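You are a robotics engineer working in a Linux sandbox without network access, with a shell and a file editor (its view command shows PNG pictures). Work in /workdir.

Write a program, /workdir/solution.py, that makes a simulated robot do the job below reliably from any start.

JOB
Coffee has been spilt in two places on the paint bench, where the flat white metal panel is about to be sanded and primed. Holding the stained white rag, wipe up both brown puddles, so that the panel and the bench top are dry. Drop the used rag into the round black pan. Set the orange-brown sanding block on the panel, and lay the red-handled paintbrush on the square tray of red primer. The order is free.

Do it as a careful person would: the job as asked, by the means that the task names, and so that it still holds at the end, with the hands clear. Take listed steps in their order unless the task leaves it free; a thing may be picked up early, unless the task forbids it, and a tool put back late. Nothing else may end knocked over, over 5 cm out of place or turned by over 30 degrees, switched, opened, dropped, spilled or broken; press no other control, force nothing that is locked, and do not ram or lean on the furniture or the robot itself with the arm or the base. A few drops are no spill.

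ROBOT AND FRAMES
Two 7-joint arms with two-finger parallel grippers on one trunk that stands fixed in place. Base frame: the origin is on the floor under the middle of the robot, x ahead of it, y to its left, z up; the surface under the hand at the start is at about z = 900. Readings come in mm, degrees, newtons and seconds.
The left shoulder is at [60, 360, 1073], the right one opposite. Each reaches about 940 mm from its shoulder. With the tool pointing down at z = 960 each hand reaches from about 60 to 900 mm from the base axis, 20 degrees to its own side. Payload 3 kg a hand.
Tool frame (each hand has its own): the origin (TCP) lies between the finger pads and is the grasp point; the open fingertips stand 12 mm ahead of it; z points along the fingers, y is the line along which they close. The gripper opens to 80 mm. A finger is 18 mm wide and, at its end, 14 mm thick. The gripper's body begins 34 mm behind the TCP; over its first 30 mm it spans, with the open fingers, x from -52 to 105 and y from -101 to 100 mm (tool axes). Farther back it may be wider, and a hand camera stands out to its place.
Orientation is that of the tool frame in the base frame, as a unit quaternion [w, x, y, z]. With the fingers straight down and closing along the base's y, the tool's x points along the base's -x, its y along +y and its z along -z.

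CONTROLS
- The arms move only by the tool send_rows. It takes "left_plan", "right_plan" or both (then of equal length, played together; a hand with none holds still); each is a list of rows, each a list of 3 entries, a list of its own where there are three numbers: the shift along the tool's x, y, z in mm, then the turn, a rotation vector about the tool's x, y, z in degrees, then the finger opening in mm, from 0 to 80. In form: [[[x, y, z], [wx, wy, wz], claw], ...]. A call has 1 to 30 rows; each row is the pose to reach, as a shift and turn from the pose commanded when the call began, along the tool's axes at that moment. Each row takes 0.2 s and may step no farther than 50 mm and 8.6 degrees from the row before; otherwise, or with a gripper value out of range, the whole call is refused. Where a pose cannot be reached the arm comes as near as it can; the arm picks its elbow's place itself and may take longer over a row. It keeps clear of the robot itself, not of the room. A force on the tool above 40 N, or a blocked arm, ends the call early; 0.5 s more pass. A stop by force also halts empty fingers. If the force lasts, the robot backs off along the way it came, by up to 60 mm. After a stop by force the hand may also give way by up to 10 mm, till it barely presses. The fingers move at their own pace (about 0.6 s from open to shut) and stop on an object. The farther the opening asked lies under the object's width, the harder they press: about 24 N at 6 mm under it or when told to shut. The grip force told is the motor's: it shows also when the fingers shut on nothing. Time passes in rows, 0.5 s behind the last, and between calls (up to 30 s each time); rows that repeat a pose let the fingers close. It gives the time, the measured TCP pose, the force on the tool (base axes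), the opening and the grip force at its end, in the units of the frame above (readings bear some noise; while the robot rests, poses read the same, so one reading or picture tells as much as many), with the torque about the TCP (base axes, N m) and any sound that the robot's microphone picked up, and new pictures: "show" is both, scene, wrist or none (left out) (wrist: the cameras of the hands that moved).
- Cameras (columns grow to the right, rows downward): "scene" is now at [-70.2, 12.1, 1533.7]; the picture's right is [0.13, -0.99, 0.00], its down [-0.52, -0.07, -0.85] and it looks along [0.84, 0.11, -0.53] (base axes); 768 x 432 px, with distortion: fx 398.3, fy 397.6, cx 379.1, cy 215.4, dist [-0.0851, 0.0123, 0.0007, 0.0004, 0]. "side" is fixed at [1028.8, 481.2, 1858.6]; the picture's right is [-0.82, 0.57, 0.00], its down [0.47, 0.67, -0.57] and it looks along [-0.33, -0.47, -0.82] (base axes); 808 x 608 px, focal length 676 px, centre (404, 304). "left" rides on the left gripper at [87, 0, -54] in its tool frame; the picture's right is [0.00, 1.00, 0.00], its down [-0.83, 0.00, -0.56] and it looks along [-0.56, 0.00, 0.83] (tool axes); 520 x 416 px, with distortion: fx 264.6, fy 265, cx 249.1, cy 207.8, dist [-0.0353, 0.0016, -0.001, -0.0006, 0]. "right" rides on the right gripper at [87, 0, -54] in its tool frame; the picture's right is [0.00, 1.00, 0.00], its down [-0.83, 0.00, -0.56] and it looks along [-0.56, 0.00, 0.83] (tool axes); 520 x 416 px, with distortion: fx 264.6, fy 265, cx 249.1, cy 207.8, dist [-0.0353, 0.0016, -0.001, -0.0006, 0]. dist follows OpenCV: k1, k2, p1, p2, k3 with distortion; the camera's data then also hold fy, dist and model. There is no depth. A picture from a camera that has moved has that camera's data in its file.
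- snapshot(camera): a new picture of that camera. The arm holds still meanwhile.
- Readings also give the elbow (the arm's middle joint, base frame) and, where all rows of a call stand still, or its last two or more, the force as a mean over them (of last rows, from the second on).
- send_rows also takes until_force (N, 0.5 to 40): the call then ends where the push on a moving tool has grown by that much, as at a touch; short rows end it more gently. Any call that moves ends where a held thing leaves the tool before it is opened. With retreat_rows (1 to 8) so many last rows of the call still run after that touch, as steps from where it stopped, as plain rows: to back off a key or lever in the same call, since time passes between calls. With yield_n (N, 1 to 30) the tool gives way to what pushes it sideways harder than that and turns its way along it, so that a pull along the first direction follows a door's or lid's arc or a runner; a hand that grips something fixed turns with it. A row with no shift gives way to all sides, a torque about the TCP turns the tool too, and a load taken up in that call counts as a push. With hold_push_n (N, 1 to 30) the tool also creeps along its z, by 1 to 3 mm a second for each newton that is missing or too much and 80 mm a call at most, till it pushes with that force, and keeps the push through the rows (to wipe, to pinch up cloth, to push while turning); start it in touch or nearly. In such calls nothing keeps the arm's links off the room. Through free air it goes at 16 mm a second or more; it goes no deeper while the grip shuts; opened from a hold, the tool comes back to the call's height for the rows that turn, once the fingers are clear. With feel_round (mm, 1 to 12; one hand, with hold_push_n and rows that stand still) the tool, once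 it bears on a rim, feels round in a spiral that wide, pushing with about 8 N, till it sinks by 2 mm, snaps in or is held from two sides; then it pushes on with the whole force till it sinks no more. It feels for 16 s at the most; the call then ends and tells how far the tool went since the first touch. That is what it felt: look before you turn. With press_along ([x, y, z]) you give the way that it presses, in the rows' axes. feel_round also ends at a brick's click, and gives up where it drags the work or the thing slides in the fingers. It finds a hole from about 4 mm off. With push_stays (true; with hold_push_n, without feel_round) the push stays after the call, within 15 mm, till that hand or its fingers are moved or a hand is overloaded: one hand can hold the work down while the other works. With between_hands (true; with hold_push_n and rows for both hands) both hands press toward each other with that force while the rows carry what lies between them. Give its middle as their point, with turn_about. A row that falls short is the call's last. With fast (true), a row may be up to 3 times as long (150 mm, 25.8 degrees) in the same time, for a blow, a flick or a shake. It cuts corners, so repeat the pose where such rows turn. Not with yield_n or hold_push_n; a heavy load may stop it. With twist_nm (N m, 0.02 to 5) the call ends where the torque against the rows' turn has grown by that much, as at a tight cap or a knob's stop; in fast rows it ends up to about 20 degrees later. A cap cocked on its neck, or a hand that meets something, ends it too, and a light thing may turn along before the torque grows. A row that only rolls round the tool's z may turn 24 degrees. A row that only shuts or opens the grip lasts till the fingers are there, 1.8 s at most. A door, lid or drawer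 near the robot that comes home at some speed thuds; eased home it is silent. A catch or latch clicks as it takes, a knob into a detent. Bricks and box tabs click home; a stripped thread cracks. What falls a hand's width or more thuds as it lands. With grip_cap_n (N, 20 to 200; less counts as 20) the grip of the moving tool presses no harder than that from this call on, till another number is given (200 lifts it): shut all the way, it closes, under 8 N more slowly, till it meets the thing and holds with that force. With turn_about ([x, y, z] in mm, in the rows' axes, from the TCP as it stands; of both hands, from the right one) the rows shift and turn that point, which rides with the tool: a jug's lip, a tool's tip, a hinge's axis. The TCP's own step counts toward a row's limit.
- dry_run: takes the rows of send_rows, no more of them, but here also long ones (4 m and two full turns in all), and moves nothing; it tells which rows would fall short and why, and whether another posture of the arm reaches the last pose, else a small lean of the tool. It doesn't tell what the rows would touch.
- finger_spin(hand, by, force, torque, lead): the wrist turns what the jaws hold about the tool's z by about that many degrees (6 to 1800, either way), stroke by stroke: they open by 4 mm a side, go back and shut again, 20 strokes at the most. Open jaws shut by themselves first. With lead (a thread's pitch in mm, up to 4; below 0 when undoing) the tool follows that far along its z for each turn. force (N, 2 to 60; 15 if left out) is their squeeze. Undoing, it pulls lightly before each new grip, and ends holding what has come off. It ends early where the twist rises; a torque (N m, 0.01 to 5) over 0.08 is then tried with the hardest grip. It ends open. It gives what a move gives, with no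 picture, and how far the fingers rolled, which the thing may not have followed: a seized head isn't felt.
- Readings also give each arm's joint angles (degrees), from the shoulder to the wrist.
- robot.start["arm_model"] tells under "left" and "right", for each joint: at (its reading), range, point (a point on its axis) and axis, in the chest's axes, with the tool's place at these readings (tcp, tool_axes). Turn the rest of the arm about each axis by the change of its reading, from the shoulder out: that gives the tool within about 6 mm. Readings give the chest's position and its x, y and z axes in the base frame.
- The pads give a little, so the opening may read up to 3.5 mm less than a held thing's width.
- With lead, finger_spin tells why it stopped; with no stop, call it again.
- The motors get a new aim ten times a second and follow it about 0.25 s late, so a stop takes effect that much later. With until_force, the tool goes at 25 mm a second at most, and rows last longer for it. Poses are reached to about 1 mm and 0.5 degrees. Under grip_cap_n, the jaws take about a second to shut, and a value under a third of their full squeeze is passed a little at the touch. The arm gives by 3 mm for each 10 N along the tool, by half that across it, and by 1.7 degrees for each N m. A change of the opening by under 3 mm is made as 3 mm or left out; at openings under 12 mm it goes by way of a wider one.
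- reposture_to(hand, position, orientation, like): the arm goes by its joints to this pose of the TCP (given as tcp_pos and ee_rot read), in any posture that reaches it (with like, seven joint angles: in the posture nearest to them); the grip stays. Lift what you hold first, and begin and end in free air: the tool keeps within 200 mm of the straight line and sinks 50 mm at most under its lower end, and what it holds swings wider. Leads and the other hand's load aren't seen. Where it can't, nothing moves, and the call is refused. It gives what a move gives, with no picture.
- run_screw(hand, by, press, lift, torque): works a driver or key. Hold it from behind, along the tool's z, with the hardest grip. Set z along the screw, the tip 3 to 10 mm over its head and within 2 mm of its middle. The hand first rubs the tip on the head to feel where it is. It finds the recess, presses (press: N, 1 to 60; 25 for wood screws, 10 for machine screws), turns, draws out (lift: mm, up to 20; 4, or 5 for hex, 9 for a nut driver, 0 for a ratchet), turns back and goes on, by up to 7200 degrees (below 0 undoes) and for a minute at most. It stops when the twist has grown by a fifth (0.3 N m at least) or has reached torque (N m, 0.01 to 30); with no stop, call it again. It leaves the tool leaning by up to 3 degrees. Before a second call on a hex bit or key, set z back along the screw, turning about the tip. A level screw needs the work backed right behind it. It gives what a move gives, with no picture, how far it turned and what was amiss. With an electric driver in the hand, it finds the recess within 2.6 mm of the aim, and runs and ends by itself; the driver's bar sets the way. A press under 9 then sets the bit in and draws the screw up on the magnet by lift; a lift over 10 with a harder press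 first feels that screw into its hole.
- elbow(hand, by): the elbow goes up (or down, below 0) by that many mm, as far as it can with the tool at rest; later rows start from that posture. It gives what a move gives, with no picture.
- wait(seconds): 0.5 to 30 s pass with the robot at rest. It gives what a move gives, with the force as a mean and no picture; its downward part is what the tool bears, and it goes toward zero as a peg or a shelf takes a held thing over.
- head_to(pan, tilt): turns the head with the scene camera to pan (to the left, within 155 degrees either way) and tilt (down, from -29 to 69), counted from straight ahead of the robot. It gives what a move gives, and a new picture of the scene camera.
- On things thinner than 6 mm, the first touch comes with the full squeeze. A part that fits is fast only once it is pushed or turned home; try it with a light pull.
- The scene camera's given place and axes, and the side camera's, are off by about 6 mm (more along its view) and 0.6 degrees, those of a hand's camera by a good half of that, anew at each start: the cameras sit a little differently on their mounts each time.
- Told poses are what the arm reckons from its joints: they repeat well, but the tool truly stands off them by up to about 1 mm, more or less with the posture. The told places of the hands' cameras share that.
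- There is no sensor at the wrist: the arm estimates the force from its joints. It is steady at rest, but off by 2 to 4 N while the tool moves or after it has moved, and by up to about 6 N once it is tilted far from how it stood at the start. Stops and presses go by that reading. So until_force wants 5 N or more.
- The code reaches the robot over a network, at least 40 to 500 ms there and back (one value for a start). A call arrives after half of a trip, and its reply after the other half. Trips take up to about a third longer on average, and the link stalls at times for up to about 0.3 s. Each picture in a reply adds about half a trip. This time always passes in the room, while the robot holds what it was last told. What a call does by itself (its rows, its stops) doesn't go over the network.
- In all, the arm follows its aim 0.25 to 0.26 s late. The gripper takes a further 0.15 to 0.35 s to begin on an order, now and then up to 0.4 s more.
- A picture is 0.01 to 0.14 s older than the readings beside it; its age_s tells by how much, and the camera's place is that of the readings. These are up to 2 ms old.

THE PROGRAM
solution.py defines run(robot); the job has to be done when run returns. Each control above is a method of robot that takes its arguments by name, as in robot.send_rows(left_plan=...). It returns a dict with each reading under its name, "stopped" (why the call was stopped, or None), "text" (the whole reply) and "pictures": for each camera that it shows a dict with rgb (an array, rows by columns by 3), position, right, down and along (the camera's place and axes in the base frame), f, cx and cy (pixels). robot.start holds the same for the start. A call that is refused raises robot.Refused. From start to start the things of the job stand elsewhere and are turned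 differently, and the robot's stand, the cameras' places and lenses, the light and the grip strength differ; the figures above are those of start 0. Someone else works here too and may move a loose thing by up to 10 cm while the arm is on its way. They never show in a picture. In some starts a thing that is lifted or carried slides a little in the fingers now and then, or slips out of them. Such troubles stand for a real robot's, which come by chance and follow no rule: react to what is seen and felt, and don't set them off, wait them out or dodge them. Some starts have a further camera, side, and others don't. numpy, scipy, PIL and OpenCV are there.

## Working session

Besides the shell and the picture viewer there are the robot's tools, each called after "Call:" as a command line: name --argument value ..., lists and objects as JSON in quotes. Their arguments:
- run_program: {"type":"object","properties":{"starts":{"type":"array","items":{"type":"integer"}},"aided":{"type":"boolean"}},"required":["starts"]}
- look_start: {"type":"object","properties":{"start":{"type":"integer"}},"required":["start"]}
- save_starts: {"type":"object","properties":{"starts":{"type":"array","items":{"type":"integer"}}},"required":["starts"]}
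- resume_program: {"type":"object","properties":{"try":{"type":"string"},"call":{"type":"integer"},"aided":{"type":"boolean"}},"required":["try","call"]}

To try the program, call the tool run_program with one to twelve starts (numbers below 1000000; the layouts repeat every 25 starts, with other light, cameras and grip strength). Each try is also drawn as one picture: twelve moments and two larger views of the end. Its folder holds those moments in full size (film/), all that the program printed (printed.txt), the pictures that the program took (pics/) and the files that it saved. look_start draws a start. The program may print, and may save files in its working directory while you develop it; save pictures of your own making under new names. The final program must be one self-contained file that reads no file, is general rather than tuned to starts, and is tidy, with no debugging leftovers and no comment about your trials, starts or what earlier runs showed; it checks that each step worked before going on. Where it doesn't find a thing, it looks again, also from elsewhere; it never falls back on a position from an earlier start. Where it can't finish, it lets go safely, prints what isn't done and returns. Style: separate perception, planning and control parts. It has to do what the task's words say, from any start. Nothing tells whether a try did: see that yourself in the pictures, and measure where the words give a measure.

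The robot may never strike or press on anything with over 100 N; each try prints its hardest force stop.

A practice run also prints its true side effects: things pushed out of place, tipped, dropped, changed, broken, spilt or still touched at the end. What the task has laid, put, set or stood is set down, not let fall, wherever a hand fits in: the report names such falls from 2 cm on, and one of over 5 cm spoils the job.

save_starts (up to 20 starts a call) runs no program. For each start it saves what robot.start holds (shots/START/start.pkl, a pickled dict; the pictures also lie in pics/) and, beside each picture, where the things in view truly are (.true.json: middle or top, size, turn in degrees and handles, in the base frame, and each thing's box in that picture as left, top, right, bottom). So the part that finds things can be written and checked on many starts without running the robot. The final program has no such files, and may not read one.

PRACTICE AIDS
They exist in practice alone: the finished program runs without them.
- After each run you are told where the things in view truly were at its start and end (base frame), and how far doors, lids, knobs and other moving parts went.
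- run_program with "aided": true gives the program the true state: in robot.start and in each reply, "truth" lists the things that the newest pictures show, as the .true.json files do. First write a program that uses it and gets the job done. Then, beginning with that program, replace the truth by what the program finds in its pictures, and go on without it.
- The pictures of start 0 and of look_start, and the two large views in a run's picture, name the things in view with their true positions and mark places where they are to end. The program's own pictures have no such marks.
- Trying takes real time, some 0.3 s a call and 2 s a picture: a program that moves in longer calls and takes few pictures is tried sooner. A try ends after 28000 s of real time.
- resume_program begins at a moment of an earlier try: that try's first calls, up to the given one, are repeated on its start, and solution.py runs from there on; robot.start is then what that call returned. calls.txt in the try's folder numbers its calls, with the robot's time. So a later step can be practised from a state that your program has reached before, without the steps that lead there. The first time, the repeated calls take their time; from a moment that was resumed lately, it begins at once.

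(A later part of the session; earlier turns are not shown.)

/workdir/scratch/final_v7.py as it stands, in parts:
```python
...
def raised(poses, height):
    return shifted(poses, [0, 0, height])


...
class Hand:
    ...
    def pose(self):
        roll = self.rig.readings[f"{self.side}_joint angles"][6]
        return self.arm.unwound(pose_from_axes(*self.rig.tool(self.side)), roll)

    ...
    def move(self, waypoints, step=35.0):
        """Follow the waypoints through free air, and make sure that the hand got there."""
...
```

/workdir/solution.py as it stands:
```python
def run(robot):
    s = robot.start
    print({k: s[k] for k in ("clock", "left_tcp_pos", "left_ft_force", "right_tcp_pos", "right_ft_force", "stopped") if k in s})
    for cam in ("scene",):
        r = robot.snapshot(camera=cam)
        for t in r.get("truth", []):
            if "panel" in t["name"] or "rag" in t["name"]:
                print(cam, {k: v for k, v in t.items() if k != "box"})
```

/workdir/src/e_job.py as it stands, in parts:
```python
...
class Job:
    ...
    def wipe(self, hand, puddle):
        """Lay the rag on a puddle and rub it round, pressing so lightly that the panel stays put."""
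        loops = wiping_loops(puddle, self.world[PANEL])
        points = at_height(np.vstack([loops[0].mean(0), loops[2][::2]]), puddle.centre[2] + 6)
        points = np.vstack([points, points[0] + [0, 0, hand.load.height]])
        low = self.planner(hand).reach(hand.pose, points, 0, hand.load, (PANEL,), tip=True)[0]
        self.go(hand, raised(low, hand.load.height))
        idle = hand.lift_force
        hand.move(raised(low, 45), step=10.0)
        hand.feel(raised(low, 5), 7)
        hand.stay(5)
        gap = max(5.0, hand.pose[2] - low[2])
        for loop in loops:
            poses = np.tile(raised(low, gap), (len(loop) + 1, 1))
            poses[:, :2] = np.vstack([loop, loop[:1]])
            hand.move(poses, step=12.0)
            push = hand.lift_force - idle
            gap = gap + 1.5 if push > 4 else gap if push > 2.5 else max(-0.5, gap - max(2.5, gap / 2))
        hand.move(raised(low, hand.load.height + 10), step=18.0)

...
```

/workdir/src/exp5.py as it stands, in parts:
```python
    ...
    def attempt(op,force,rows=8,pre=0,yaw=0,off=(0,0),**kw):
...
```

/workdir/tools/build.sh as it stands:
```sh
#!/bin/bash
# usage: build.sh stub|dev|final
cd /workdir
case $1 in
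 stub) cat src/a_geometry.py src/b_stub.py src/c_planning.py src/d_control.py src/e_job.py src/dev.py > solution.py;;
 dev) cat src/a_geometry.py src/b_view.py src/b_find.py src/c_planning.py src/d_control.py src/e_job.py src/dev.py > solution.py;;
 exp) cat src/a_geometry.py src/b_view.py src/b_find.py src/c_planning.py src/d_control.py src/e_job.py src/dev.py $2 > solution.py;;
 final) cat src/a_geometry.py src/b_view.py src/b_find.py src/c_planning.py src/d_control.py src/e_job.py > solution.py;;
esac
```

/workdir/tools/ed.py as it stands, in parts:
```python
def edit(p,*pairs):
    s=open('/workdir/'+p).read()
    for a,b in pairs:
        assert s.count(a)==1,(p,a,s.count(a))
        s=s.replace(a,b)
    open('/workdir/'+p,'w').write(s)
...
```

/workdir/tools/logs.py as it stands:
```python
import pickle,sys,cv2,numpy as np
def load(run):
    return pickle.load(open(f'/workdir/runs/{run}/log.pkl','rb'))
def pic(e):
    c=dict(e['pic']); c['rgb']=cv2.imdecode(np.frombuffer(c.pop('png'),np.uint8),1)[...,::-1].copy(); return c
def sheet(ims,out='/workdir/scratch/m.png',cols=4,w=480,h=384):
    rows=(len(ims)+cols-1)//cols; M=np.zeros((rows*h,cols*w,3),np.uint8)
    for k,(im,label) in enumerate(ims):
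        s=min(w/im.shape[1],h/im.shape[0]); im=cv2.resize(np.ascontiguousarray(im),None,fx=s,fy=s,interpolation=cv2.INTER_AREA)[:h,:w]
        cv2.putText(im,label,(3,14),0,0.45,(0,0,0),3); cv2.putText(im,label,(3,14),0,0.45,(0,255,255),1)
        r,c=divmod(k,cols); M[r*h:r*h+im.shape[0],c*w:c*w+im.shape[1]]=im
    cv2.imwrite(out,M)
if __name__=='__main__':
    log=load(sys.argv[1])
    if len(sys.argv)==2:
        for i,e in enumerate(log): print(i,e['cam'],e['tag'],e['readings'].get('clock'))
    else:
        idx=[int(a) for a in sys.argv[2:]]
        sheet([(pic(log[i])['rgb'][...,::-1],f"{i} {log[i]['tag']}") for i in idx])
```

```bash
cd /workdir && cp scratch/final_v7.py solution.py && cat tools/ed.py && cp -r src scratch/src_v7 && PYTHONPATH=tools python3 - <<'E'
import re
p='src/e_job.py'
s=open(p).read()
old=s[s.index("        gap = max(5.0, hand.pose[2] - low[2])\n"):s.index("        hand.move(raised(low, hand.load.height + 10), step=18.0)")]
new='''        for stroke in np.array_split(np.vstack(loops), 3 * len(loops)):
            rise = wiping_rise(hand.lift_force - idle, hand.pose[2] - low[2])
            poses = np.tile(low, (len(stroke), 1))
            poses[:, :2], poses[:, 2] = stroke, hand.pose[2] + rise
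            hand.move(poses, step=12.0)
'''
open(p,'w').write(s.replace(old,new))
p='src/c_planning.py'
s=open(p).read()
s=s.rstrip('\n')+'''


def wiping_rise(push, gap):
    """How far the hand is to rise for its next stroke, so that the rag bears on the surface with 1.5 to 3.5 N."""
    if push > 3.5:
        return ARM_GIVE * (push - 2)
    if push > 1.5:
        return 0.0
    return -min(np.clip(gap / 4, 0.8, 2.0), gap + 0.5)
'''
open(p,'w').write(s)
E
sed -n 1,40p src/c_planning.py; tail -30 src/c_planning.py
```

```text
def edit(p,*pairs):
    s=open('/workdir/'+p).read()
    for a,b in pairs:
        assert s.count(a)==1,(p,a,s.count(a))
        s=s.replace(a,b)
    open('/workdir/'+p,'w').write(s)
def between(p,start,end,new):
    s=open('/workdir/'+p).read(); assert s.count(start)==1,(start,s.count(start))
    a=s.index(start); b=s.index(end,a+1) if end else len(s)
    open('/workdir/'+p,'w').write(s[:a]+new+s[b:])

# ======================================================================================
# Planning
# ======================================================================================

BLOCKED = 1e4
EASY_GRIP = 2.6
APPROACH = 100.0
TIP_GAP = 2.5


class World:
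    """The things as last seen, and the room that is known to be free: from the robot out to each of them."""
    CELL, CELLS, ELBOW_ROOM = 8.0, 400, 145.0

    def __init__(self, own_places):
        self.things = {}
        self.puddles = []
        self._own_room = np.vstack([xy + ring(self.ELBOW_ROOM, 16) for xy in own_places])
        self._room = np.zeros((self.CELLS, self.CELLS), np.uint8)
        self._bench_points = []
        self.clear_way_to(own_places[0])

    def __getitem__(self, shape):
        if shape not in self:
            raise Trouble(f"the {shape.name} has not been found")
        return self.things[shape.name]

    def __contains__(self, shape):
        return shape.name in self.things

    def note(self, thing):
        self.things[thing.shape.name] = thing
        self._bench_points.extend(thing.outline(-thing.shape.width / 8))
        self._bench = ConvexHull(self._bench_points).equations
        if thing.shape not in FIXTURES:
            self.clear_way_to(thing.xy)

    def note_puddles(self, puddles):
        self.puddles = list(puddles)
    return (height, along, tilt, flip), np.abs(along) / 70 + np.abs(tilt) / 60 + (height - 17) / 20


def brush_grips():
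    """Across the metal ferrule, near the brush's point of balance, or else across the handle."""
    height, along, tilt, flip = combinations((14,), (20, -62), np.arange(-30, 31, 7.5), (0, 180))
    return (height, along, tilt, flip), np.abs(tilt) / 60 + np.where(along < 0, 1.0, 0.0)


def wiping_loops(puddle, panel):
    """Loops of points that widen round a puddle and close in again, and keep off the panel's edges."""
    radii = np.array([0.35, 0.7, 1.0, 1.0, 0.65, 0.3]) * np.clip(puddle.radius, 30, 55)
    loops = np.array([puddle.xy + ring(radius, 12) for radius in radii])
    half = np.array([PANEL.length, PANEL.width]) / 2

    def on_panel(xy, inset):
        return panel.to_world(np.clip(panel.to_local(xy), inset - half, half - inset))

    if puddle.on_panel:
        return on_panel(loops, 22)
    return loops + np.maximum(panel.margin(loops) + 40, 0)[..., None] * unit(puddle.xy - on_panel(puddle.xy, 10))


def wiping_rise(push, gap):
    """How far the hand is to rise for its next stroke, so that the rag bears on the surface with 1.5 to 3.5 N."""
    if push > 3.5:
        return ARM_GIVE * (push - 2)
    if push > 1.5:
        return 0.0
    return -min(np.clip(gap / 4, 0.8, 2.0), gap + 0.5)
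```

```bash
cd /workdir && PYTHONPATH=tools python3 - <<'E'
from ed import edit
edit('src/c_planning.py',("TIP_GAP = 2.5\n","TIP_GAP = 2.5\nARM_GIVE = 0.3  # mm for each newton along the tool\n"))
E
cat > src/exp13.py <<'E'


def meddle(job):
    plain = wiping_rise
    rows = []

    def spy(push, gap):
        hand = [h for h in job.hands if h.load][0]
        f = job.rig.readings[hand.side + '_ft_force']
        rows.append(f"{gap:.1f}/{push:.1f}/{math.hypot(f[0], f[1]):.0f}")
        return plain(push, gap)
    globals()['wiping_rise'] = spy
    wipe = job.wipe

    def logged(hand, puddle):
        rows.clear()
        try:
            wipe(hand, puddle)
        finally:
            print('panel' if puddle.on_panel else 'bench', ' '.join(rows))
    job.wipe = logged

    def work():
        job.attempt(job.begin)
        return job.attempt(job.wipe_up, tries=8)
    job.work = work
E
tools/build.sh exp src/exp13.py; python3 -c "import solution"
```

```text
(no output)
```

Call:
run_program --starts '[275,247,272,280,283,266]'

```text
start 275: the program ran to its end; ended at 192 s after 84 calls; force stops 0; side effects: white rag is still touched; picture: runs/049_start275/film.png
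truly, at the start (base frame, mm): shop rag middle [970.0, -251.0, 901.0], its own corners [[867.0, -179.0, 901.0], [900.0, -353.0, 901.0], [1070.0, -318.0, 903.0], [1042.0, -150.0, 901.0]], 100% lying open; oil drain pan middle [770.0, -310.0, 930.0], turned 90.0 degrees; sanding block middle [617.0, 437.0, 915.0], turned -93.0 degrees; trailer door patch middle [590.0, -120.0, 906.0], turned -90.0 degrees; paint brush middle [496.0, 283.0, 908.0], turned -92.0 degrees; primer tray middle [710.0, 180.0, 908.0], turned 90.0 degrees
truly, at the end (base frame, mm): shop rag middle [548.0, 95.0, 1146.0], its own corners [[471.0, 93.0, 1179.0], [509.0, 95.0, 1082.0], [568.0, 94.0, 1057.0], [574.0, 109.0, 1120.0]], 22% lying open; oil drain pan middle [770.0, -310.0, 930.0], turned 90.0 degrees; sanding block middle [617.0, 437.0, 915.0], turned -93.0 degrees; trailer door patch middle [590.0, -120.0, 906.0], turned -90.0 degrees; paint brush middle [496.0, 283.0, 908.0], turned -92.0 degrees; primer tray middle [710.0, 180.0, 908.0], turned 90.0 degrees
truly, parts that move: spray gun trigger turns from 0 (shut) to 22 (open) degrees: -0 at the start, -0 to -0 on the way, -0 at the end
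panel 5.0/2.2/1 4.9/-0.1/1 4.3/2.3/2 4.2/2.5/1 3.9/0.7/1 3.1/3.3/2 3.4/4.3/3 3.5/0.4/2 3.2/3.9/3 3.4/2.4/1 3.1/0.4/1 3.0/4.3/2 3.1/1.4/1 2.8/2.6/1 2.9/3.0/3 2.9/4.2/4 3.1/2.5/1 2.9/2.2/2
bench 5.2/1.3/1 3.4/-0.1/1 2.5/0.3/0 1.9/0.7/2 1.3/-0.2/1 0.3/-0.2/0 -0.5/-0.4/0 -0.9/1.2/1 -0.1/0.4/0 -0.4/0.1/0 -0.7/-0.1/0 -0.6/0.4/2 -0.8/0.4/1 -0.5/1.0/1 -0.2/-0.1/1 -0.9/0.0/1 -0.7/-0.1/1 -0.4/0.1/2
UNDONE True 191.4

start 247: the program ran to its end; ended at 226 s after 91 calls; force stops 0; side effects: white rag is still touched; picture: runs/049_start247/film.png
truly, at the start (base frame, mm): shop rag middle [970.0, -251.0, 901.0], its own corners [[867.0, -180.0, 901.0], [900.0, -353.0, 901.0], [1070.0, -319.0, 903.0], [1042.0, -151.0, 901.0]], 100% lying open; oil drain pan middle [770.0, -310.0, 930.0], turned 90.0 degrees; sanding block middle [731.0, 399.0, 915.0], turned -61.0 degrees; trailer door patch middle [590.0, -120.0, 906.0], turned -90.0 degrees; paint brush middle [519.0, 379.0, 908.0], turned 109.0 degrees; primer tray middle [710.0, 180.0, 908.0], turned 90.0 degrees; paint mixer lid middle [908.0, 480.0, 1157.0], turned to -0.0 degrees (shut 0.0, open 100.0); spray gun middle [990.0, 181.0, 999.0], turned -90.0 degrees; paint mixer timer dial middle [787.0, 530.0, 955.0], turned to 0.0 degrees (shut 0.0, open 180.0)
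truly, at the end (base frame, mm): shop rag middle [535.0, 102.0, 1154.0], its own corners [[476.0, 84.0, 1147.0], [498.0, 80.0, 1097.0], [539.0, 121.0, 1083.0], [556.0, 133.0, 1113.0]], 16% lying open; oil drain pan middle [770.0, -310.0, 930.0], turned 90.0 degrees; sanding block middle [731.0, 399.0, 915.0], turned -61.0 degrees; trailer door patch middle [592.0, -119.0, 906.0], turned -90.0 degrees; paint brush middle [519.0, 379.0, 908.0], turned 109.0 degrees; primer tray middle [710.0, 180.0, 908.0], turned 90.0 degrees
truly, parts that move: paint mixer lid turns from 0 (shut) to 100 (open) degrees: -0 at the start, -0 to -0 on the way, -0 at the end; paint mixer timer dial turns from 0 (shut) to 180 (open) degrees: 0 at the start, 0 to 0 on the way, 0 at the end; spray gun trigger turns from 0 (shut) to 22 (open) degrees: -0 at the start, -0 to -0 on the way, -0 at the end
panel 8.6/1.8/2 8.2/0.9/2 6.2/0.3/5 5.5/5.6/3 5.2/2.0/3 5.3/1.4/5 5.0/4.6/1 5.2/-2.9/3 4.4/-0.1/3 3.4/1.3/1 3.5/0.6/3 3.1/4.0/5 3.3/2.3/2 3.1/-0.3/5 2.9/2.8/3 3.1/2.5/3 3.1/3.1/4 3.2/1.0/5
bench 5.7/0.8/2 3.6/-0.9/1 2.8/0.8/1 2.0/0.2/1 0.8/-0.4/2 0.3/0.6/3 -0.5/0.7/1 -0.3/-0.2/3 -0.6/1.3/2 -0.8/0.9/1 -0.3/1.6/2 -0.1/1.5/3 -0.7/1.0/2 -0.1/0.9/3 -0.7/-0.1/2 -1.1/0.5/2 -0.3/-0.2/2 -0.6/-0.7/2
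UNDONE True 224.5

start 272: the program ran to its end; ended at 191 s after 84 calls; force stops 0; side effects: white rag is still touched; picture: runs/049_start272/film.png
truly, at the start (base frame, mm): shop rag middle [970.0, -251.0, 901.0], its own corners [[867.0, -179.0, 901.0], [900.0, -353.0, 901.0], [1070.0, -318.0, 903.0], [1042.0, -150.0, 901.0]], 100% lying open; oil drain pan middle [770.0, -310.0, 930.0], turned 90.0 degrees; sanding block middle [731.0, 399.0, 915.0], turned -61.0 degrees; trailer door patch middle [590.0, -120.0, 906.0], turned -90.0 degrees; paint brush middle [519.0, 379.0, 908.0], turned 109.0 degrees; primer tray middle [710.0, 180.0, 908.0], turned 90.0 degrees
truly, at the end (base frame, mm): shop rag middle [539.0, 98.0, 1149.0], its own corners [[463.0, 95.0, 1166.0], [508.0, 77.0, 1080.0], [566.0, 87.0, 1061.0], [567.0, 123.0, 1129.0]], 21% lying open; oil drain pan middle [770.0, -310.0, 930.0], turned 90.0 degrees; sanding block middle [731.0, 399.0, 915.0], turned -61.0 degrees; trailer door patch middle [590.0, -120.0, 906.0], turned -90.0 degrees; paint brush middle [519.0, 379.0, 908.0], turned 109.0 degrees; primer tray middle [710.0, 180.0, 908.0], turned 90.0 degrees
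truly, parts that move: spray gun trigger turns from 0 (shut) to 22 (open) degrees: -0 at the start, -0 to -0 on the way, -0 at the end
panel 8.5/4.5/2 9.1/3.4/2 9.3/1.3/1 6.7/1.8/1 7.5/2.6/2 7.5/2.8/2 6.8/0.0/1 5.9/4.3/1 5.9/4.5/4 6.4/2.6/0 6.7/2.3/1 6.2/3.6/2 6.5/1.7/0 6.8/2.8/1 6.4/3.5/3 6.2/3.4/1 6.3/3.8/2 7.0/3.1/2
bench 5.5/2.0/3 4.9/0.7/2 4.0/1.7/2 3.5/0.3/1 3.2/0.2/1 1.8/0.7/1 1.0/0.5/2 0.3/0.3/2 -0.5/0.4/1 -0.6/-0.3/2 -0.9/-0.1/2 0.0/0.2/2 -0.7/0.8/1 -0.3/-0.1/2 -0.1/-0.9/1 -1.4/-0.1/2 -0.7/-0.5/1 -0.2/0.1/0
UNDONE True 190.4

start 280: the program ran to its end; ended at 203 s after 83 calls; force stops 0; side effects: white rag is still touched; picture: runs/049_start280/film.png
truly, at the start (base frame, mm): shop rag middle [756.0, -263.0, 901.0], its own corners [[734.0, -139.0, 901.0], [634.0, -285.0, 901.0], [779.0, -381.0, 903.0], [878.0, -243.0, 901.0]], 100% lying open; oil drain pan middle [573.0, -163.0, 930.0], turned 45.0 degrees; sanding block middle [895.0, 375.0, 915.0], turned -116.0 degrees; trailer door patch middle [580.0, 99.0, 906.0], turned -135.0 degrees; paint brush middle [716.0, 397.0, 908.0], turned -143.0 degrees; primer tray middle [877.0, 226.0, 908.0], turned 45.0 degrees
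truly, at the end (base frame, mm): shop rag middle [532.0, 122.0, 1163.0], its own corners [[490.0, 118.0, 1106.0], [552.0, 84.0, 1121.0], [574.0, 121.0, 1128.0], [505.0, 128.0, 1099.0]], 20% lying open; oil drain pan middle [573.0, -163.0, 930.0], turned 45.0 degrees; sanding block middle [895.0, 375.0, 915.0], turned -116.0 degrees; trailer door patch middle [580.0, 99.0, 906.0], turned -135.0 degrees; paint brush middle [716.0, 397.0, 908.0], turned -143.0 degrees; primer tray middle [877.0, 226.0, 908.0], turned 45.0 degrees
truly, parts that move: spray gun trigger turns from 0 (shut) to 22 (open) degrees: -0 at the start, -0 to -0 on the way, -0 at the end
panel 5.1/3.9/2 5.9/1.6/1 6.0/-0.3/3 4.5/0.2/1 3.0/1.3/2 2.5/1.2/1 1.1/-0.7/1 0.7/0.8/1 -0.5/0.9/1 -0.5/0.4/2 -0.3/1.8/1 -0.1/0.4/2 -0.9/1.6/1 -0.7/1.2/2 -0.5/0.7/1 0.0/-1.6/2 -0.8/0.7/0 -0.9/-0.1/1
bench 5.9/-0.9/2 4.2/1.6/1 3.8/1.5/1 3.0/-0.3/2 2.0/1.6/2 2.0/2.1/1 1.6/1.4/1 1.5/1.4/1 0.2/1.7/2 0.1/-1.3/2 -0.2/0.8/1 -0.3/4.1/1 0.1/0.0/2 -0.4/-0.2/1 -0.3/1.1/1 -0.7/2.3/2 -0.3/1.8/1 -0.3/0.1/1
UNDONE True 202.1

start 283: the program ran to its end; ended at 222 s after 85 calls; force stops 0; side effects: white rag is still touched; picture: runs/049_start283/film.png
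truly, at the start (base frame, mm): shop rag middle [721.0, -298.0, 901.0], its own corners [[698.0, -175.0, 901.0], [599.0, -320.0, 901.0], [743.0, -417.0, 903.0], [843.0, -278.0, 901.0]], 100% lying open; oil drain pan middle [537.0, -198.0, 930.0], turned 45.0 degrees; sanding block middle [914.0, 396.0, 915.0], turned 73.0 degrees; trailer door patch middle [544.0, 64.0, 906.0], turned -135.0 degrees; paint brush middle [829.0, 464.0, 908.0], turned -137.0 degrees; primer tray middle [841.0, 191.0, 908.0], turned 45.0 degrees
truly, at the end (base frame, mm): shop rag middle [500.0, 104.0, 1161.0], its own corners [[470.0, 109.0, 1104.0], [512.0, 94.0, 1086.0], [516.0, 89.0, 1155.0], [527.0, 135.0, 1129.0]], 21% lying open; oil drain pan middle [537.0, -198.0, 930.0], turned 45.0 degrees; sanding block middle [914.0, 396.0, 915.0], turned 73.0 degrees; trailer door patch middle [544.0, 64.0, 906.0], turned -135.0 degrees; paint brush middle [829.0, 464.0, 908.0], turned -137.0 degrees; primer tray middle [841.0, 191.0, 908.0], turned 45.0 degrees
truly, parts that move: spray gun trigger turns from 0 (shut) to 22 (open) degrees: -0 at the start, -0 to -0 on the way, -0 at the end
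panel 5.8/-1.2/2 3.8/-1.5/4 2.6/-1.9/3 2.1/0.3/4 1.3/-1.9/3 0.0/-0.4/2 -0.4/-1.3/2 -0.2/-0.7/2 -0.5/-2.0/2 -1.1/-2.1/2 -0.1/-2.0/2 -0.4/-2.0/1 -0.7/-1.5/3 -0.3/-0.1/3 -0.4/0.0/1 -1.5/0.1/4 0.0/-2.2/1 -0.7/0.6/0
bench 5.4/1.9/1 5.0/-1.0/2 4.5/0.5/0 2.9/1.9/4 3.2/0.6/2 2.5/1.3/1 1.3/0.9/3 0.3/1.8/2 0.8/-0.7/2 -0.6/2.1/2 -0.9/2.7/2 -0.7/-0.6/2 -0.4/2.8/5 -0.5/0.8/2 -0.6/1.0/1 -0.3/0.7/2 -1.1/2.4/3 -1.0/3.0/1
UNDONE True 220.5

start 266: the program ran to its end; ended at 187 s after 83 calls; force stops 0; side effects: white rag is still touched; picture: runs/049_start266/film.png
truly, at the start (base frame, mm): shop rag middle [721.0, -298.0, 901.0], its own corners [[698.0, -175.0, 901.0], [599.0, -320.0, 901.0], [743.0, -417.0, 903.0], [843.0, -278.0, 901.0]], 100% lying open; oil drain pan middle [537.0, -198.0, 930.0], turned 45.0 degrees; sanding block middle [951.0, 317.0, 915.0], turned 179.0 degrees; trailer door patch middle [544.0, 64.0, 906.0], turned -135.0 degrees; paint brush middle [708.0, 286.0, 908.0], turned 106.0 degrees; primer tray middle [841.0, 191.0, 908.0], turned 45.0 degrees
truly, at the end (base frame, mm): shop rag middle [508.0, 100.0, 1163.0], its own corners [[454.0, 109.0, 1110.0], [523.0, 100.0, 1089.0], [546.0, 96.0, 1130.0], [546.0, 117.0, 1131.0]], 17% lying open; oil drain pan middle [537.0, -198.0, 930.0], turned 45.0 degrees; sanding block middle [951.0, 317.0, 915.0], turned 179.0 degrees; trailer door patch middle [544.0, 64.0, 906.0], turned -135.0 degrees; paint brush middle [708.0, 286.0, 908.0], turned 106.0 degrees; primer tray middle [841.0, 191.0, 908.0], turned 45.0 degrees
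truly, parts that move: spray gun trigger turns from 0 (shut) to 22 (open) degrees: -0 at the start, -0 to -0 on the way, -0 at the end
panel 6.8/1.7/4 5.1/0.7/2 4.0/-1.0/0 2.7/-1.4/1 2.2/-0.4/1 1.4/-1.1/1 0.4/-1.5/1 -0.1/-0.6/2 -0.6/0.3/0 -0.8/-0.1/2 -0.5/0.5/1 -0.2/-0.3/1 -0.7/0.0/1 -0.3/0.5/1 -0.1/0.4/2 -1.1/-0.1/1 -0.6/0.8/1 -0.5/0.8/0
bench 6.2/2.4/1 5.1/0.7/1 4.2/-0.2/1 2.6/2.3/2 2.6/0.7/2 1.8/0.1/0 1.4/1.3/2 0.2/0.3/0 -0.7/2.3/1 -0.1/0.6/2 -0.6/1.4/3 -0.5/0.1/2 -0.2/2.9/0 -0.5/0.4/2 -0.5/0.6/2 -0.6/1.9/2 -0.3/-0.5/1 -0.9/1.1/0
UNDONE True 186.8
```

```bash
cd /workdir && tools/build.sh final && python3 tools/lint.py; cp solution.py scratch/final_v8.py; diff scratch/final_v7.py solution.py; cat tools/ends.py tools/dry.py
```

```text
unused __getitem__ 889
unused __contains__ 894
2039 lines
873a874
> ARM_GIVE = 0.3  # mm for each newton along the tool
1385a1387,1395
> 
> def wiping_rise(push, gap):
>     """How far the hand is to rise for its next stroke, so that the rag bears on the surface with 1.5 to 3.5 N."""
>     if push > 3.5:
>         return ARM_GIVE * (push - 2)
>     if push > 1.5:
>         return 0.0
>     return -min(np.clip(gap / 4, 0.8, 2.0), gap + 0.5)
> 
1762,1765c1772,1775
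<         gap = max(5.0, hand.pose[2] - low[2])
<         for loop in loops:
<             poses = np.tile(raised(low, gap), (len(loop) + 1, 1))
<             poses[:, :2] = np.vstack([loop, loop[:1]])
---
>         for stroke in np.array_split(np.vstack(loops), 3 * len(loops)):
>             rise = wiping_rise(hand.lift_force - idle, hand.pose[2] - low[2])
>             poses = np.tile(low, (len(stroke), 1))
>             poses[:, :2], poses[:, 2] = stroke, hand.pose[2] + rise
1767,1768d1776
<             push = hand.lift_force - idle
<             gap = gap + 1.5 if push > 4 else gap if push > 2.5 else max(-0.5, gap - max(2.5, gap / 2))
"""Last film frames (unmarked) of a batch, cropped: ends.py 026"""
import sys,glob,cv2; sys.path.insert(0,'/workdir/tools')
from logs import sheet
import os
ims=[]
for d in sorted(glob.glob(f'/workdir/runs/{sys.argv[1]}_start*')):
    fs=sorted(glob.glob(d+'/film/*.png')+glob.glob(d+'/film/*.jpg'))
    ims.append((cv2.imread(fs[int(sys.argv[2]) if len(sys.argv)>2 else -1]),os.path.basename(d)))
sheet(ims,cols=3,w=640,h=360)
"""The two puddles' places from above, before wiping and in the last hand picture that shows both: dry.py RUNNO"""
import sys,json; sys.path.insert(0,'/workdir/tools')
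from data import *
def get(f):
    c=json.load(open(f[:-4]+'.json')); c['rgb']=cv2.imread(f)[...,::-1].copy(); return c
ims=[]
for d in sorted(glob.glob(f'/workdir/runs/{sys.argv[1]}_start*')):
    n=int(d.split('start')[1])%25; loc,yaw=frame(n); o=loc(0,0); ex=loc(1,0)-o; ey=loc(0,1)-o
    fs=sorted(glob.glob(d+'/pics/*_left.png')+glob.glob(d+'/pics/*_right.png'))
    scenes=sorted(int(os.path.basename(f)[:3]) for f in glob.glob(d+'/pics/*_scene.png'))
    surveys=[a for a,b,c in zip(scenes,scenes[1:],scenes[2:]) if c==a+2]
    for label,(cx,cy,z),lo,hi in(('panel',(590,-120,912.),surveys[-1],scenes[-1]),('bench',(785,-25,900.),surveys[-1],999)):
        X,Y=np.meshgrid(np.arange(cx+110,cx-110,-1.),np.arange(cy+140,cy-140,-1.),indexing='ij'); P=S.at_height(o+X[...,None]*ex+Y[...,None]*ey,z)
        best=None
        for f in fs:
            if not lo<int(os.path.basename(f)[:3])<hi: continue
            c=get(f); v=S.View(c,[]); px=v.pixels(P[50:170:10,80:200:10])
            if px[...,0].min()>0 and px[...,0].max()<520 and px[...,1].min()>0 and px[...,1].max()<275:
                g=v.grain(P[110,140,:2])
                if best is None or g<best[0]: best=g,c,v,f
        if best: ims.append((cv2.remap(best[1]['rgb'][...,::-1].copy(),best[2].pixels(P).astype(np.float32),None,cv2.INTER_CUBIC),f'{os.path.basename(d)[9:]} {label} {os.path.basename(best[3])[:3]}'))
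        else: ims.append((np.zeros((220,280,3),np.uint8),f'{os.path.basename(d)[9:]} {label} none'))
sheet(ims,out='/workdir/scratch/dry.png',cols=6,w=284,h=224)
```

Call:
run_program --starts '[284,285,286,287,288,289,290,291,292,293,294,295]'

```text
start 284: the program ran to its end; ended at 471 s after 186 calls; force stops 0; side effects: none; picture: runs/050_start284/film.png
truly, at the start (base frame, mm): shop rag middle [721.0, -298.0, 901.0], its own corners [[698.0, -175.0, 901.0], [599.0, -320.0, 901.0], [743.0, -416.0, 903.0], [843.0, -278.0, 901.0]], 100% lying open; oil drain pan middle [537.0, -198.0, 930.0], turned 45.0 degrees; sanding block middle [926.0, 494.0, 915.0], turned 28.0 degrees; trailer door patch middle [544.0, 64.0, 906.0], turned -135.0 degrees; paint brush middle [689.0, 295.0, 908.0], turned -67.0 degrees; primer tray middle [841.0, 191.0, 908.0], turned 45.0 degrees
truly, at the end (base frame, mm): shop rag middle [530.0, -191.0, 921.0], its own corners [[454.0, -183.0, 946.0], [523.0, -231.0, 905.0], [552.0, -197.0, 911.0], [538.0, -186.0, 905.0]], 34% lying open; oil drain pan middle [537.0, -198.0, 930.0], turned 45.0 degrees; sanding block middle [543.0, 66.0, 927.0], turned 46.0 degrees; trailer door patch middle [544.0, 64.0, 906.0], turned -135.0 degrees; paint brush middle [848.0, 197.0, 923.0], turned -149.0 degrees; primer tray middle [841.0, 191.0, 908.0], turned 45.0 degrees
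truly, parts that move: spray gun trigger turns from 0 (shut) to 22 (open) degrees: -0 at the start, -0 to -0 on the way, -0 at the end; paint mixer lid turns from 0 (shut) to 100 (open) degrees: -0 at the start, -0 to -0 on the way, -0 at the end; paint mixer timer dial turns from 0 (shut) to 180 (open) degrees: 0 at the start, 0 to 0 on the way, 0 at the end; paint bench disc drawer slides from 0 (shut) to 359 (open) mm: 0 at the start, 0 to 0 on the way, 0 at the end; paint bench buckle drawer slides from 0 (shut) to 359 (open) mm: 0 at the start, 0 to 0 on the way, 0 at the end
Setback: the paintbrush is not in the fingers
Setback: the sanding block is not in the fingers
The job is done.

start 285: the program ran to its end; ended at 413 s after 177 calls; force stops 0; side effects: none; picture: runs/050_start285/film.png
truly, at the start (base frame, mm): shop rag middle [970.0, -251.0, 901.0], its own corners [[867.0, -179.0, 901.0], [900.0, -353.0, 901.0], [1070.0, -318.0, 903.0], [1042.0, -150.0, 901.0]], 100% lying open; oil drain pan middle [770.0, -310.0, 930.0], turned 90.0 degrees; sanding block middle [733.0, 458.0, 915.0], turned 146.0 degrees; trailer door patch middle [590.0, -120.0, 906.0], turned -90.0 degrees; paint brush middle [539.0, 391.0, 908.0], turned -58.0 degrees; primer tray middle [710.0, 180.0, 908.0], turned 90.0 degrees; paint mixer lid middle [907.0, 480.0, 1157.0], turned to -0.0 degrees (shut 0.0, open 100.0)
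truly, at the end (base frame, mm): shop rag middle [785.0, -296.0, 923.0], its own corners [[731.0, -322.0, 907.0], [738.0, -309.0, 905.0], [771.0, -311.0, 905.0], [834.0, -306.0, 905.0]], 25% lying open; oil drain pan middle [770.0, -310.0, 930.0], turned 90.0 degrees; sanding block middle [592.0, -128.0, 927.0], turned 90.0 degrees; trailer door patch middle [590.0, -120.0, 906.0], turned -90.0 degrees; paint brush middle [708.0, 184.0, 923.0], turned -90.0 degrees; primer tray middle [710.0, 180.0, 908.0], turned 90.0 degrees
truly, parts that move: paint mixer lid turns from 0 (shut) to 100 (open) degrees: -0 at the start, -0 to -0 on the way, -0 at the end; spray gun trigger turns from 0 (shut) to 22 (open) degrees: -0 at the start, -0 to -0 on the way, -0 at the end; paint mixer timer dial turns from 0 (shut) to 180 (open) degrees: 0 at the start, 0 to 0 on the way, 0 at the end; paint bench disc drawer slides from 0 (shut) to 359 (open) mm: 0 at the start, 0 to 0 on the way, 0 at the end; paint bench buckle drawer slides from 0 (shut) to 359 (open) mm: 0 at the start, 0 to 0 on the way, 0 at the end
The job is done.

start 286: the program ran to its end; ended at 398 s after 180 calls; force stops 0; side effects: none; picture: runs/050_start286/film.png
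truly, at the start (base frame, mm): shop rag middle [756.0, -333.0, 901.0], its own corners [[734.0, -210.0, 901.0], [634.0, -356.0, 901.0], [779.0, -452.0, 903.0], [878.0, -314.0, 901.0]], 100% lying open; oil drain pan middle [573.0, -233.0, 930.0], turned 45.0 degrees; sanding block middle [946.0, 501.0, 915.0], turned 49.0 degrees; trailer door patch middle [580.0, 28.0, 906.0], turned -135.0 degrees; paint brush middle [716.0, 271.0, 908.0], turned 18.0 degrees; primer tray middle [877.0, 155.0, 908.0], turned 45.0 degrees
truly, at the end (base frame, mm): shop rag middle [570.0, -235.0, 922.0], its own corners [[527.0, -254.0, 905.0], [592.0, -257.0, 905.0], [588.0, -196.0, 905.0], [514.0, -228.0, 905.0]], 28% lying open; oil drain pan middle [573.0, -233.0, 930.0], turned 45.0 degrees; sanding block middle [580.0, 20.0, 927.0], turned 45.0 degrees; trailer door patch middle [580.0, 28.0, 906.0], turned -135.0 degrees; paint brush middle [896.0, 151.0, 923.0], turned 165.0 degrees; primer tray middle [877.0, 155.0, 908.0], turned 45.0 degrees
truly, parts that move: spray gun trigger turns from 0 (shut) to 22 (open) degrees: -0 at the start, -0 to -0 on the way, -0 at the end; paint mixer timer dial turns from 0 (shut) to 180 (open) degrees: 0 at the start, 0 to 0 on the way, 0 at the end; paint mixer lid turns from 0 (shut) to 100 (open) degrees: -0 at the start, -0 to -0 on the way, -0 at the end; paint bench disc drawer slides from 0 (shut) to 359 (open) mm: 0 at the start, 0 to 0 on the way, 0 at the end; paint bench buckle drawer slides from 0 (shut) to 359 (open) mm: 0 at the start, 0 to 0 on the way, 0 at the end
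Setback: the paintbrush is not in the fingers
The job is done.

start 287: the program ran to its end; ended at 352 s after 164 calls; force stops 0; side effects: none; picture: runs/050_start287/film.png
truly, at the start (base frame, mm): shop rag middle [756.0, -333.0, 901.0], its own corners [[734.0, -210.0, 901.0], [634.0, -356.0, 901.0], [779.0, -452.0, 903.0], [878.0, -314.0, 901.0]], 100% lying open; oil drain pan middle [573.0, -233.0, 930.0], turned 45.0 degrees; sanding block middle [904.0, 485.0, 915.0], turned 94.0 degrees; trailer door patch middle [580.0, 28.0, 906.0], turned -135.0 degrees; paint brush middle [721.0, 237.0, 908.0], turned -89.0 degrees; primer tray middle [877.0, 155.0, 908.0], turned 45.0 degrees
truly, at the end (base frame, mm): shop rag middle [572.0, -246.0, 921.0], its own corners [[537.0, -252.0, 906.0], [602.0, -252.0, 905.0], [613.0, -250.0, 905.0], [535.0, -253.0, 905.0]], 30% lying open; oil drain pan middle [573.0, -233.0, 930.0], turned 45.0 degrees; sanding block middle [580.0, 25.0, 927.0], turned 46.0 degrees; trailer door patch middle [580.0, 28.0, 906.0], turned -135.0 degrees; paint brush middle [883.0, 155.0, 923.0], turned -180.0 degrees; primer tray middle [877.0, 155.0, 908.0], turned 45.0 degrees
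truly, parts that move: spray gun trigger turns from 0 (shut) to 22 (open) degrees: -0 at the start, -0 to -0 on the way, -0 at the end; paint mixer timer dial turns from 0 (shut) to 180 (open) degrees: 0 at the start, 0 to 0 on the way, 0 at the end; paint mixer lid turns from 0 (shut) to 100 (open) degrees: -0 at the start, -0 to -0 on the way, -0 at the end; paint bench disc drawer slides from 0 (shut) to 359 (open) mm: 0 at the start, 0 to 0 on the way, 0 at the end; paint bench buckle drawer slides from 0 (shut) to 359 (open) mm: 0 at the start, 0 to 0 on the way, 0 at the end
The job is done.

start 288: the program ran to its end; ended at 372 s after 152 calls; force stops 0; side effects: none; picture: runs/050_start288/film.png
truly, at the start (base frame, mm): shop rag middle [721.0, -227.0, 901.0], its own corners [[698.0, -104.0, 901.0], [599.0, -250.0, 901.0], [743.0, -346.0, 903.0], [843.0, -208.0, 901.0]], 100% lying open; oil drain pan middle [537.0, -127.0, 930.0], turned 45.0 degrees; sanding block middle [902.0, 500.0, 915.0], turned -145.0 degrees; trailer door patch middle [545.0, 134.0, 906.0], turned -135.0 degrees; paint brush middle [708.0, 329.0, 908.0], turned -140.0 degrees; primer tray middle [842.0, 261.0, 908.0], turned 45.0 degrees
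truly, at the end (base frame, mm): shop rag middle [531.0, -136.0, 925.0], its own corners [[471.0, -139.0, 905.0], [547.0, -169.0, 905.0], [568.0, -128.0, 905.0], [478.0, -104.0, 905.0]], 28% lying open; oil drain pan middle [537.0, -127.0, 930.0], turned 45.0 degrees; sanding block middle [546.0, 135.0, 927.0], turned -134.0 degrees; trailer door patch middle [545.0, 134.0, 906.0], turned -135.0 degrees; paint brush middle [843.0, 264.0, 923.0], turned -135.0 degrees; primer tray middle [842.0, 261.0, 908.0], turned 45.0 degrees
truly, parts that move: spray gun trigger turns from 0 (shut) to 22 (open) degrees: -0 at the start, -0 to -0 on the way, -0 at the end; paint mixer lid turns from 0 (shut) to 100 (open) degrees: -0 at the start, -0 to -0 on the way, -0 at the end; paint mixer timer dial turns from 0 (shut) to 180 (open) degrees: 0 at the start, 0 to 0 on the way, 0 at the end; paint bench buckle drawer slides from 0 (shut) to 359 (open) mm: 0 at the start, 0 to 0 on the way, 0 at the end
The job is done.

start 289: the program ran to its end; ended at 403 s after 171 calls; force stops 0; side effects: none; picture: runs/050_start289/film.png
truly, at the start (base frame, mm): shop rag middle [721.0, -369.0, 901.0], its own corners [[698.0, -245.0, 901.0], [599.0, -391.0, 901.0], [743.0, -487.0, 903.0], [843.0, -349.0, 901.0]], 100% lying open; oil drain pan middle [537.0, -269.0, 930.0], turned 45.0 degrees; sanding block middle [911.0, 240.0, 915.0], turned -78.0 degrees; trailer door patch middle [544.0, -7.0, 906.0], turned -135.0 degrees; paint brush middle [668.0, 158.0, 908.0], turned -65.0 degrees; primer tray middle [841.0, 120.0, 908.0], turned 45.0 degrees
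truly, at the end (base frame, mm): shop rag middle [528.0, -275.0, 925.0], its own corners [[468.0, -274.0, 905.0], [545.0, -305.0, 921.0], [543.0, -265.0, 905.0], [476.0, -273.0, 905.0]], 26% lying open; oil drain pan middle [537.0, -269.0, 930.0], turned 45.0 degrees; sanding block middle [536.0, -8.0, 927.0], turned -135.0 degrees; trailer door patch middle [544.0, -7.0, 906.0], turned -135.0 degrees; paint brush middle [847.0, 122.0, 923.0], turned -165.0 degrees; primer tray middle [841.0, 120.0, 908.0], turned 45.0 degrees
truly, parts that move: spray gun trigger turns from 0 (shut) to 22 (open) degrees: -0 at the start, -0 to -0 on the way, -0 at the end; paint mixer lid turns from 0 (shut) to 100 (open) degrees: -0 at the start, -0 to -0 on the way, -0 at the end; paint mixer timer dial turns from 0 (shut) to 180 (open) degrees: 0 at the start, 0 to 0 on the way, 0 at the end; paint bench buckle drawer slides from 0 (shut) to 359 (open) mm: 0 at the start, 0 to 0 on the way, 0 at the end
The job is done.

start 290: the program ran to its end; ended at 355 s after 153 calls; force stops 0; side effects: none; picture: runs/050_start290/film.png
truly, at the start (base frame, mm): shop rag middle [756.0, -263.0, 901.0], its own corners [[734.0, -139.0, 901.0], [634.0, -285.0, 901.0], [779.0, -381.0, 903.0], [878.0, -243.0, 901.0]], 100% lying open; oil drain pan middle [573.0, -163.0, 930.0], turned 45.0 degrees; sanding block middle [926.0, 529.0, 915.0], turned 179.0 degrees; trailer door patch middle [580.0, 99.0, 906.0], turned -135.0 degrees; paint brush middle [725.0, 327.0, 908.0], turned -157.0 degrees; primer tray middle [877.0, 226.0, 908.0], turned 45.0 degrees
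truly, at the end (base frame, mm): shop rag middle [573.0, -172.0, 924.0], its own corners [[512.0, -153.0, 905.0], [547.0, -229.0, 905.0], [588.0, -172.0, 905.0], [545.0, -139.0, 905.0]], 28% lying open; oil drain pan middle [573.0, -163.0, 930.0], turned 45.0 degrees; sanding block middle [569.0, 95.0, 927.0], turned -152.0 degrees; trailer door patch middle [580.0, 99.0, 906.0], turned -135.0 degrees; paint brush middle [879.0, 229.0, 923.0], turned -150.0 degrees; primer tray middle [877.0, 226.0, 908.0], turned 45.0 degrees
truly, parts that move: spray gun trigger turns from 0 (shut) to 22 (open) degrees: -0 at the start, -0 to -0 on the way, -0 at the end; paint mixer timer dial turns from 0 (shut) to 180 (open) degrees: 0 at the start, 0 to 0 on the way, 0 at the end; paint mixer lid turns from 0 (shut) to 100 (open) degrees: -0 at the start, -0 to -0 on the way, -0 at the end; paint bench disc drawer slides from 0 (shut) to 359 (open) mm: 0 at the start, 0 to 0 on the way, 0 at the end; paint bench buckle drawer slides from 0 (shut) to 359 (open) mm: 0 at the start, 0 to 0 on the way, 0 at the end
The job is done.

start 291: the program ran to its end; ended at 374 s after 165 calls; force stops 0; side effects: none; picture: runs/050_start291/film.png
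truly, at the start (base frame, mm): shop rag middle [721.0, -298.0, 901.0], its own corners [[698.0, -175.0, 901.0], [599.0, -320.0, 901.0], [743.0, -416.0, 903.0], [843.0, -278.0, 901.0]], 100% lying open; oil drain pan middle [537.0, -198.0, 930.0], turned 45.0 degrees; sanding block middle [951.0, 317.0, 915.0], turned 179.0 degrees; trailer door patch middle [544.0, 64.0, 906.0], turned -135.0 degrees; paint brush middle [708.0, 286.0, 908.0], turned 107.0 degrees; primer tray middle [841.0, 191.0, 908.0], turned 45.0 degrees
truly, at the end (base frame, mm): shop rag middle [528.0, -200.0, 924.0], its own corners [[454.0, -201.0, 905.0], [505.0, -220.0, 905.0], [540.0, -174.0, 941.0], [523.0, -186.0, 905.0]], 26% lying open; oil drain pan middle [537.0, -198.0, 930.0], turned 45.0 degrees; sanding block middle [539.0, 61.0, 927.0], turned -135.0 degrees; trailer door patch middle [544.0, 64.0, 906.0], turned -135.0 degrees; paint brush middle [845.0, 193.0, 923.0], turned -149.0 degrees; primer tray middle [841.0, 191.0, 908.0], turned 45.0 degrees
truly, parts that move: spray gun trigger turns from 0 (shut) to 22 (open) degrees: -0 at the start, -0 to -0 on the way, -0 at the end; paint mixer lid turns from 0 (shut) to 100 (open) degrees: -0 at the start, -0 to -0 on the way, -0 at the end; paint mixer timer dial turns from 0 (shut) to 180 (open) degrees: 0 at the start, 0 to 0 on the way, 0 at the end
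The job is done.

start 292: the program ran to its end; ended at 409 s after 161 calls; force stops 0; side effects: none; picture: runs/050_start292/film.png
truly, at the start (base frame, mm): shop rag middle [756.0, -263.0, 901.0], its own corners [[734.0, -139.0, 901.0], [634.0, -285.0, 901.0], [779.0, -381.0, 903.0], [878.0, -243.0, 901.0]], 100% lying open; oil drain pan middle [601.0, -140.0, 930.0], turned 136.0 degrees; sanding block middle [960.0, 434.0, 915.0], turned 90.0 degrees; trailer door patch middle [580.0, 99.0, 906.0], turned -135.0 degrees; paint brush middle [808.0, 439.0, 908.0], turned 43.0 degrees; primer tray middle [877.0, 226.0, 908.0], turned 45.0 degrees
truly, at the end (base frame, mm): shop rag middle [612.0, -125.0, 921.0], its own corners [[618.0, -162.0, 905.0], [652.0, -174.0, 905.0], [576.0, -63.0, 905.0], [585.0, -125.0, 905.0]], 26% lying open; oil drain pan middle [601.0, -140.0, 930.0], turned 136.0 degrees; sanding block middle [581.0, 95.0, 927.0], turned 45.0 degrees; trailer door patch middle [580.0, 99.0, 906.0], turned -135.0 degrees; paint brush middle [876.0, 227.0, 924.0], turned 0.0 degrees; primer tray middle [877.0, 226.0, 908.0], turned 45.0 degrees
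truly, parts that move: spray gun trigger turns from 0 (shut) to 22 (open) degrees: -0 at the start, -0 to -0 on the way, -0 at the end; paint mixer lid turns from 0 (shut) to 100 (open) degrees: -0 at the start, -0 to -0 on the way, -0 at the end; paint mixer timer dial turns from 0 (shut) to 180 (open) degrees: 0 at the start, 0 to 0 on the way, 0 at the end; paint bench disc drawer slides from 0 (shut) to 359 (open) mm: 0 at the start, 0 to 0 on the way, 0 at the end; paint bench buckle drawer slides from 0 (shut) to 359 (open) mm: 0 at the start, 0 to 0 on the way, 0 at the end
The job is done.

start 293: the program ran to its end; ended at 455 s after 181 calls; force stops 0; side effects: none; picture: runs/050_start293/film.png
truly, at the start (base frame, mm): shop rag middle [721.0, -298.0, 901.0], its own corners [[698.0, -175.0, 901.0], [599.0, -320.0, 901.0], [743.0, -417.0, 903.0], [843.0, -278.0, 901.0]], 100% lying open; oil drain pan middle [537.0, -198.0, 930.0], turned 45.0 degrees; sanding block middle [966.0, 471.0, 915.0], turned -143.0 degrees; trailer door patch middle [544.0, 64.0, 906.0], turned -135.0 degrees; paint brush middle [778.0, 437.0, 908.0], turned -118.0 degrees; primer tray middle [841.0, 191.0, 908.0], turned 45.0 degrees
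truly, at the end (base frame, mm): shop rag middle [541.0, -203.0, 918.0], its own corners [[487.0, -200.0, 905.0], [548.0, -213.0, 905.0], [562.0, -224.0, 921.0], [536.0, -176.0, 906.0]], 25% lying open; oil drain pan middle [537.0, -198.0, 930.0], turned 45.0 degrees; sanding block middle [545.0, 65.0, 927.0], turned -135.0 degrees; trailer door patch middle [544.0, 64.0, 906.0], turned -135.0 degrees; paint brush middle [845.0, 195.0, 923.0], turned -150.0 degrees; primer tray middle [841.0, 191.0, 908.0], turned 45.0 degrees
truly, parts that move: spray gun trigger turns from 0 (shut) to 22 (open) degrees: -0 at the start, -0 to -0 on the way, -0 at the end; paint mixer lid turns from 0 (shut) to 100 (open) degrees: -0 at the start, -0 to -0 on the way, -0 at the end; paint mixer timer dial turns from 0 (shut) to 180 (open) degrees: 0 at the start, 0 to 0 on the way, 0 at the end; paint bench disc drawer slides from 0 (shut) to 359 (open) mm: 0 at the start, 0 to 0 on the way, 0 at the end; paint bench buckle drawer slides from 0 (shut) to 359 (open) mm: 0 at the start, 0 to 0 on the way, 0 at the end
Setback: the sanding block is not in the fingers
The job is done.

start 294: the program ran to its end; ended at 466 s after 168 calls; force stops 0; side effects: none; picture: runs/050_start294/film.png
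truly, at the start (base frame, mm): shop rag middle [721.0, -369.0, 901.0], its own corners [[698.0, -246.0, 901.0], [599.0, -391.0, 901.0], [743.0, -487.0, 903.0], [843.0, -349.0, 901.0]], 100% lying open; oil drain pan middle [537.0, -269.0, 930.0], turned 45.0 degrees; sanding block middle [810.0, 333.0, 915.0], turned -155.0 degrees; trailer door patch middle [544.0, -7.0, 906.0], turned -135.0 degrees; paint brush middle [682.0, 220.0, 908.0], turned -27.0 degrees; primer tray middle [841.0, 120.0, 908.0], turned 45.0 degrees
truly, at the end (base frame, mm): shop rag middle [536.0, -273.0, 926.0], its own corners [[476.0, -270.0, 905.0], [521.0, -277.0, 905.0], [550.0, -302.0, 905.0], [561.0, -240.0, 905.0]], 26% lying open; oil drain pan middle [537.0, -269.0, 930.0], turned 45.0 degrees; sanding block middle [544.0, -10.0, 927.0], turned -135.0 degrees; trailer door patch middle [544.0, -7.0, 906.0], turned -135.0 degrees; paint brush middle [845.0, 118.0, 923.0], turned -180.0 degrees; primer tray middle [841.0, 120.0, 908.0], turned 45.0 degrees
truly, parts that move: spray gun trigger turns from 0 (shut) to 22 (open) degrees: -0 at the start, -0 to -0 on the way, -0 at the end; paint mixer lid turns from 0 (shut) to 100 (open) degrees: -0 at the start, -0 to -0 on the way, -0 at the end; paint mixer timer dial turns from 0 (shut) to 180 (open) degrees: 0 at the start, 0 to 0 on the way, 0 at the end; paint bench buckle drawer slides from 0 (shut) to 359 (open) mm: 0 at the start, 0 to 0 on the way, 0 at the end
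Setback: the fingers met something on their way down to the sanding block
The job is done.

start 295: the program ran to its end; ended at 436 s after 165 calls; force stops 0; side effects: none; picture: runs/050_start295/film.png
truly, at the start (base frame, mm): shop rag middle [685.0, -333.0, 901.0], its own corners [[663.0, -210.0, 901.0], [563.0, -356.0, 901.0], [708.0, -452.0, 903.0], [807.0, -314.0, 901.0]], 100% lying open; oil drain pan middle [502.0, -233.0, 930.0], turned 45.0 degrees; sanding block middle [961.0, 261.0, 915.0], turned -107.0 degrees; trailer door patch middle [509.0, 28.0, 906.0], turned -135.0 degrees; paint brush middle [675.0, 239.0, 908.0], turned -167.0 degrees; primer tray middle [806.0, 155.0, 908.0], turned 45.0 degrees
truly, at the end (base frame, mm): shop rag middle [499.0, -240.0, 922.0], its own corners [[431.0, -237.0, 906.0], [522.0, -261.0, 906.0], [524.0, -254.0, 905.0], [431.0, -232.0, 905.0]], 30% lying open; oil drain pan middle [502.0, -233.0, 930.0], turned 45.0 degrees; sanding block middle [510.0, 26.0, 927.0], turned -135.0 degrees; trailer door patch middle [509.0, 28.0, 906.0], turned -135.0 degrees; paint brush middle [806.0, 154.0, 924.0], turned 179.0 degrees; primer tray middle [806.0, 155.0, 908.0], turned 45.0 degrees
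truly, parts that move: spray gun trigger turns from 0 (shut) to 22 (open) degrees: -0 at the start, -0 to -0 on the way, -0 at the end; paint mixer lid turns from 0 (shut) to 100 (open) degrees: -0 at the start, -0 to -0 on the way, -0 at the end; paint mixer timer dial turns from 0 (shut) to 180 (open) degrees: 0 at the start, 0 to 0 on the way, 0 at the end; paint bench disc drawer slides from 0 (shut) to 359 (open) mm: 0 at the start, 0 to 0 on the way, 0 at the end; paint bench buckle drawer slides from 0 (shut) to 359 (open) mm: 0 at the start, 0 to 0 on the way, 0 at the end
The job is done.
```

```bash
cd /workdir && export OMP_NUM_THREADS=1 && python3 tools/ends.py 050 && python3 tools/dry.py 050; ls -la scratch/m.png scratch/dry.png
```

```text
-rw-r--r-- 1 agent agent 1599797 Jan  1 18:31 scratch/dry.png
-rw-r--r-- 1 agent agent 2765777 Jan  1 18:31 scratch/m.png
```

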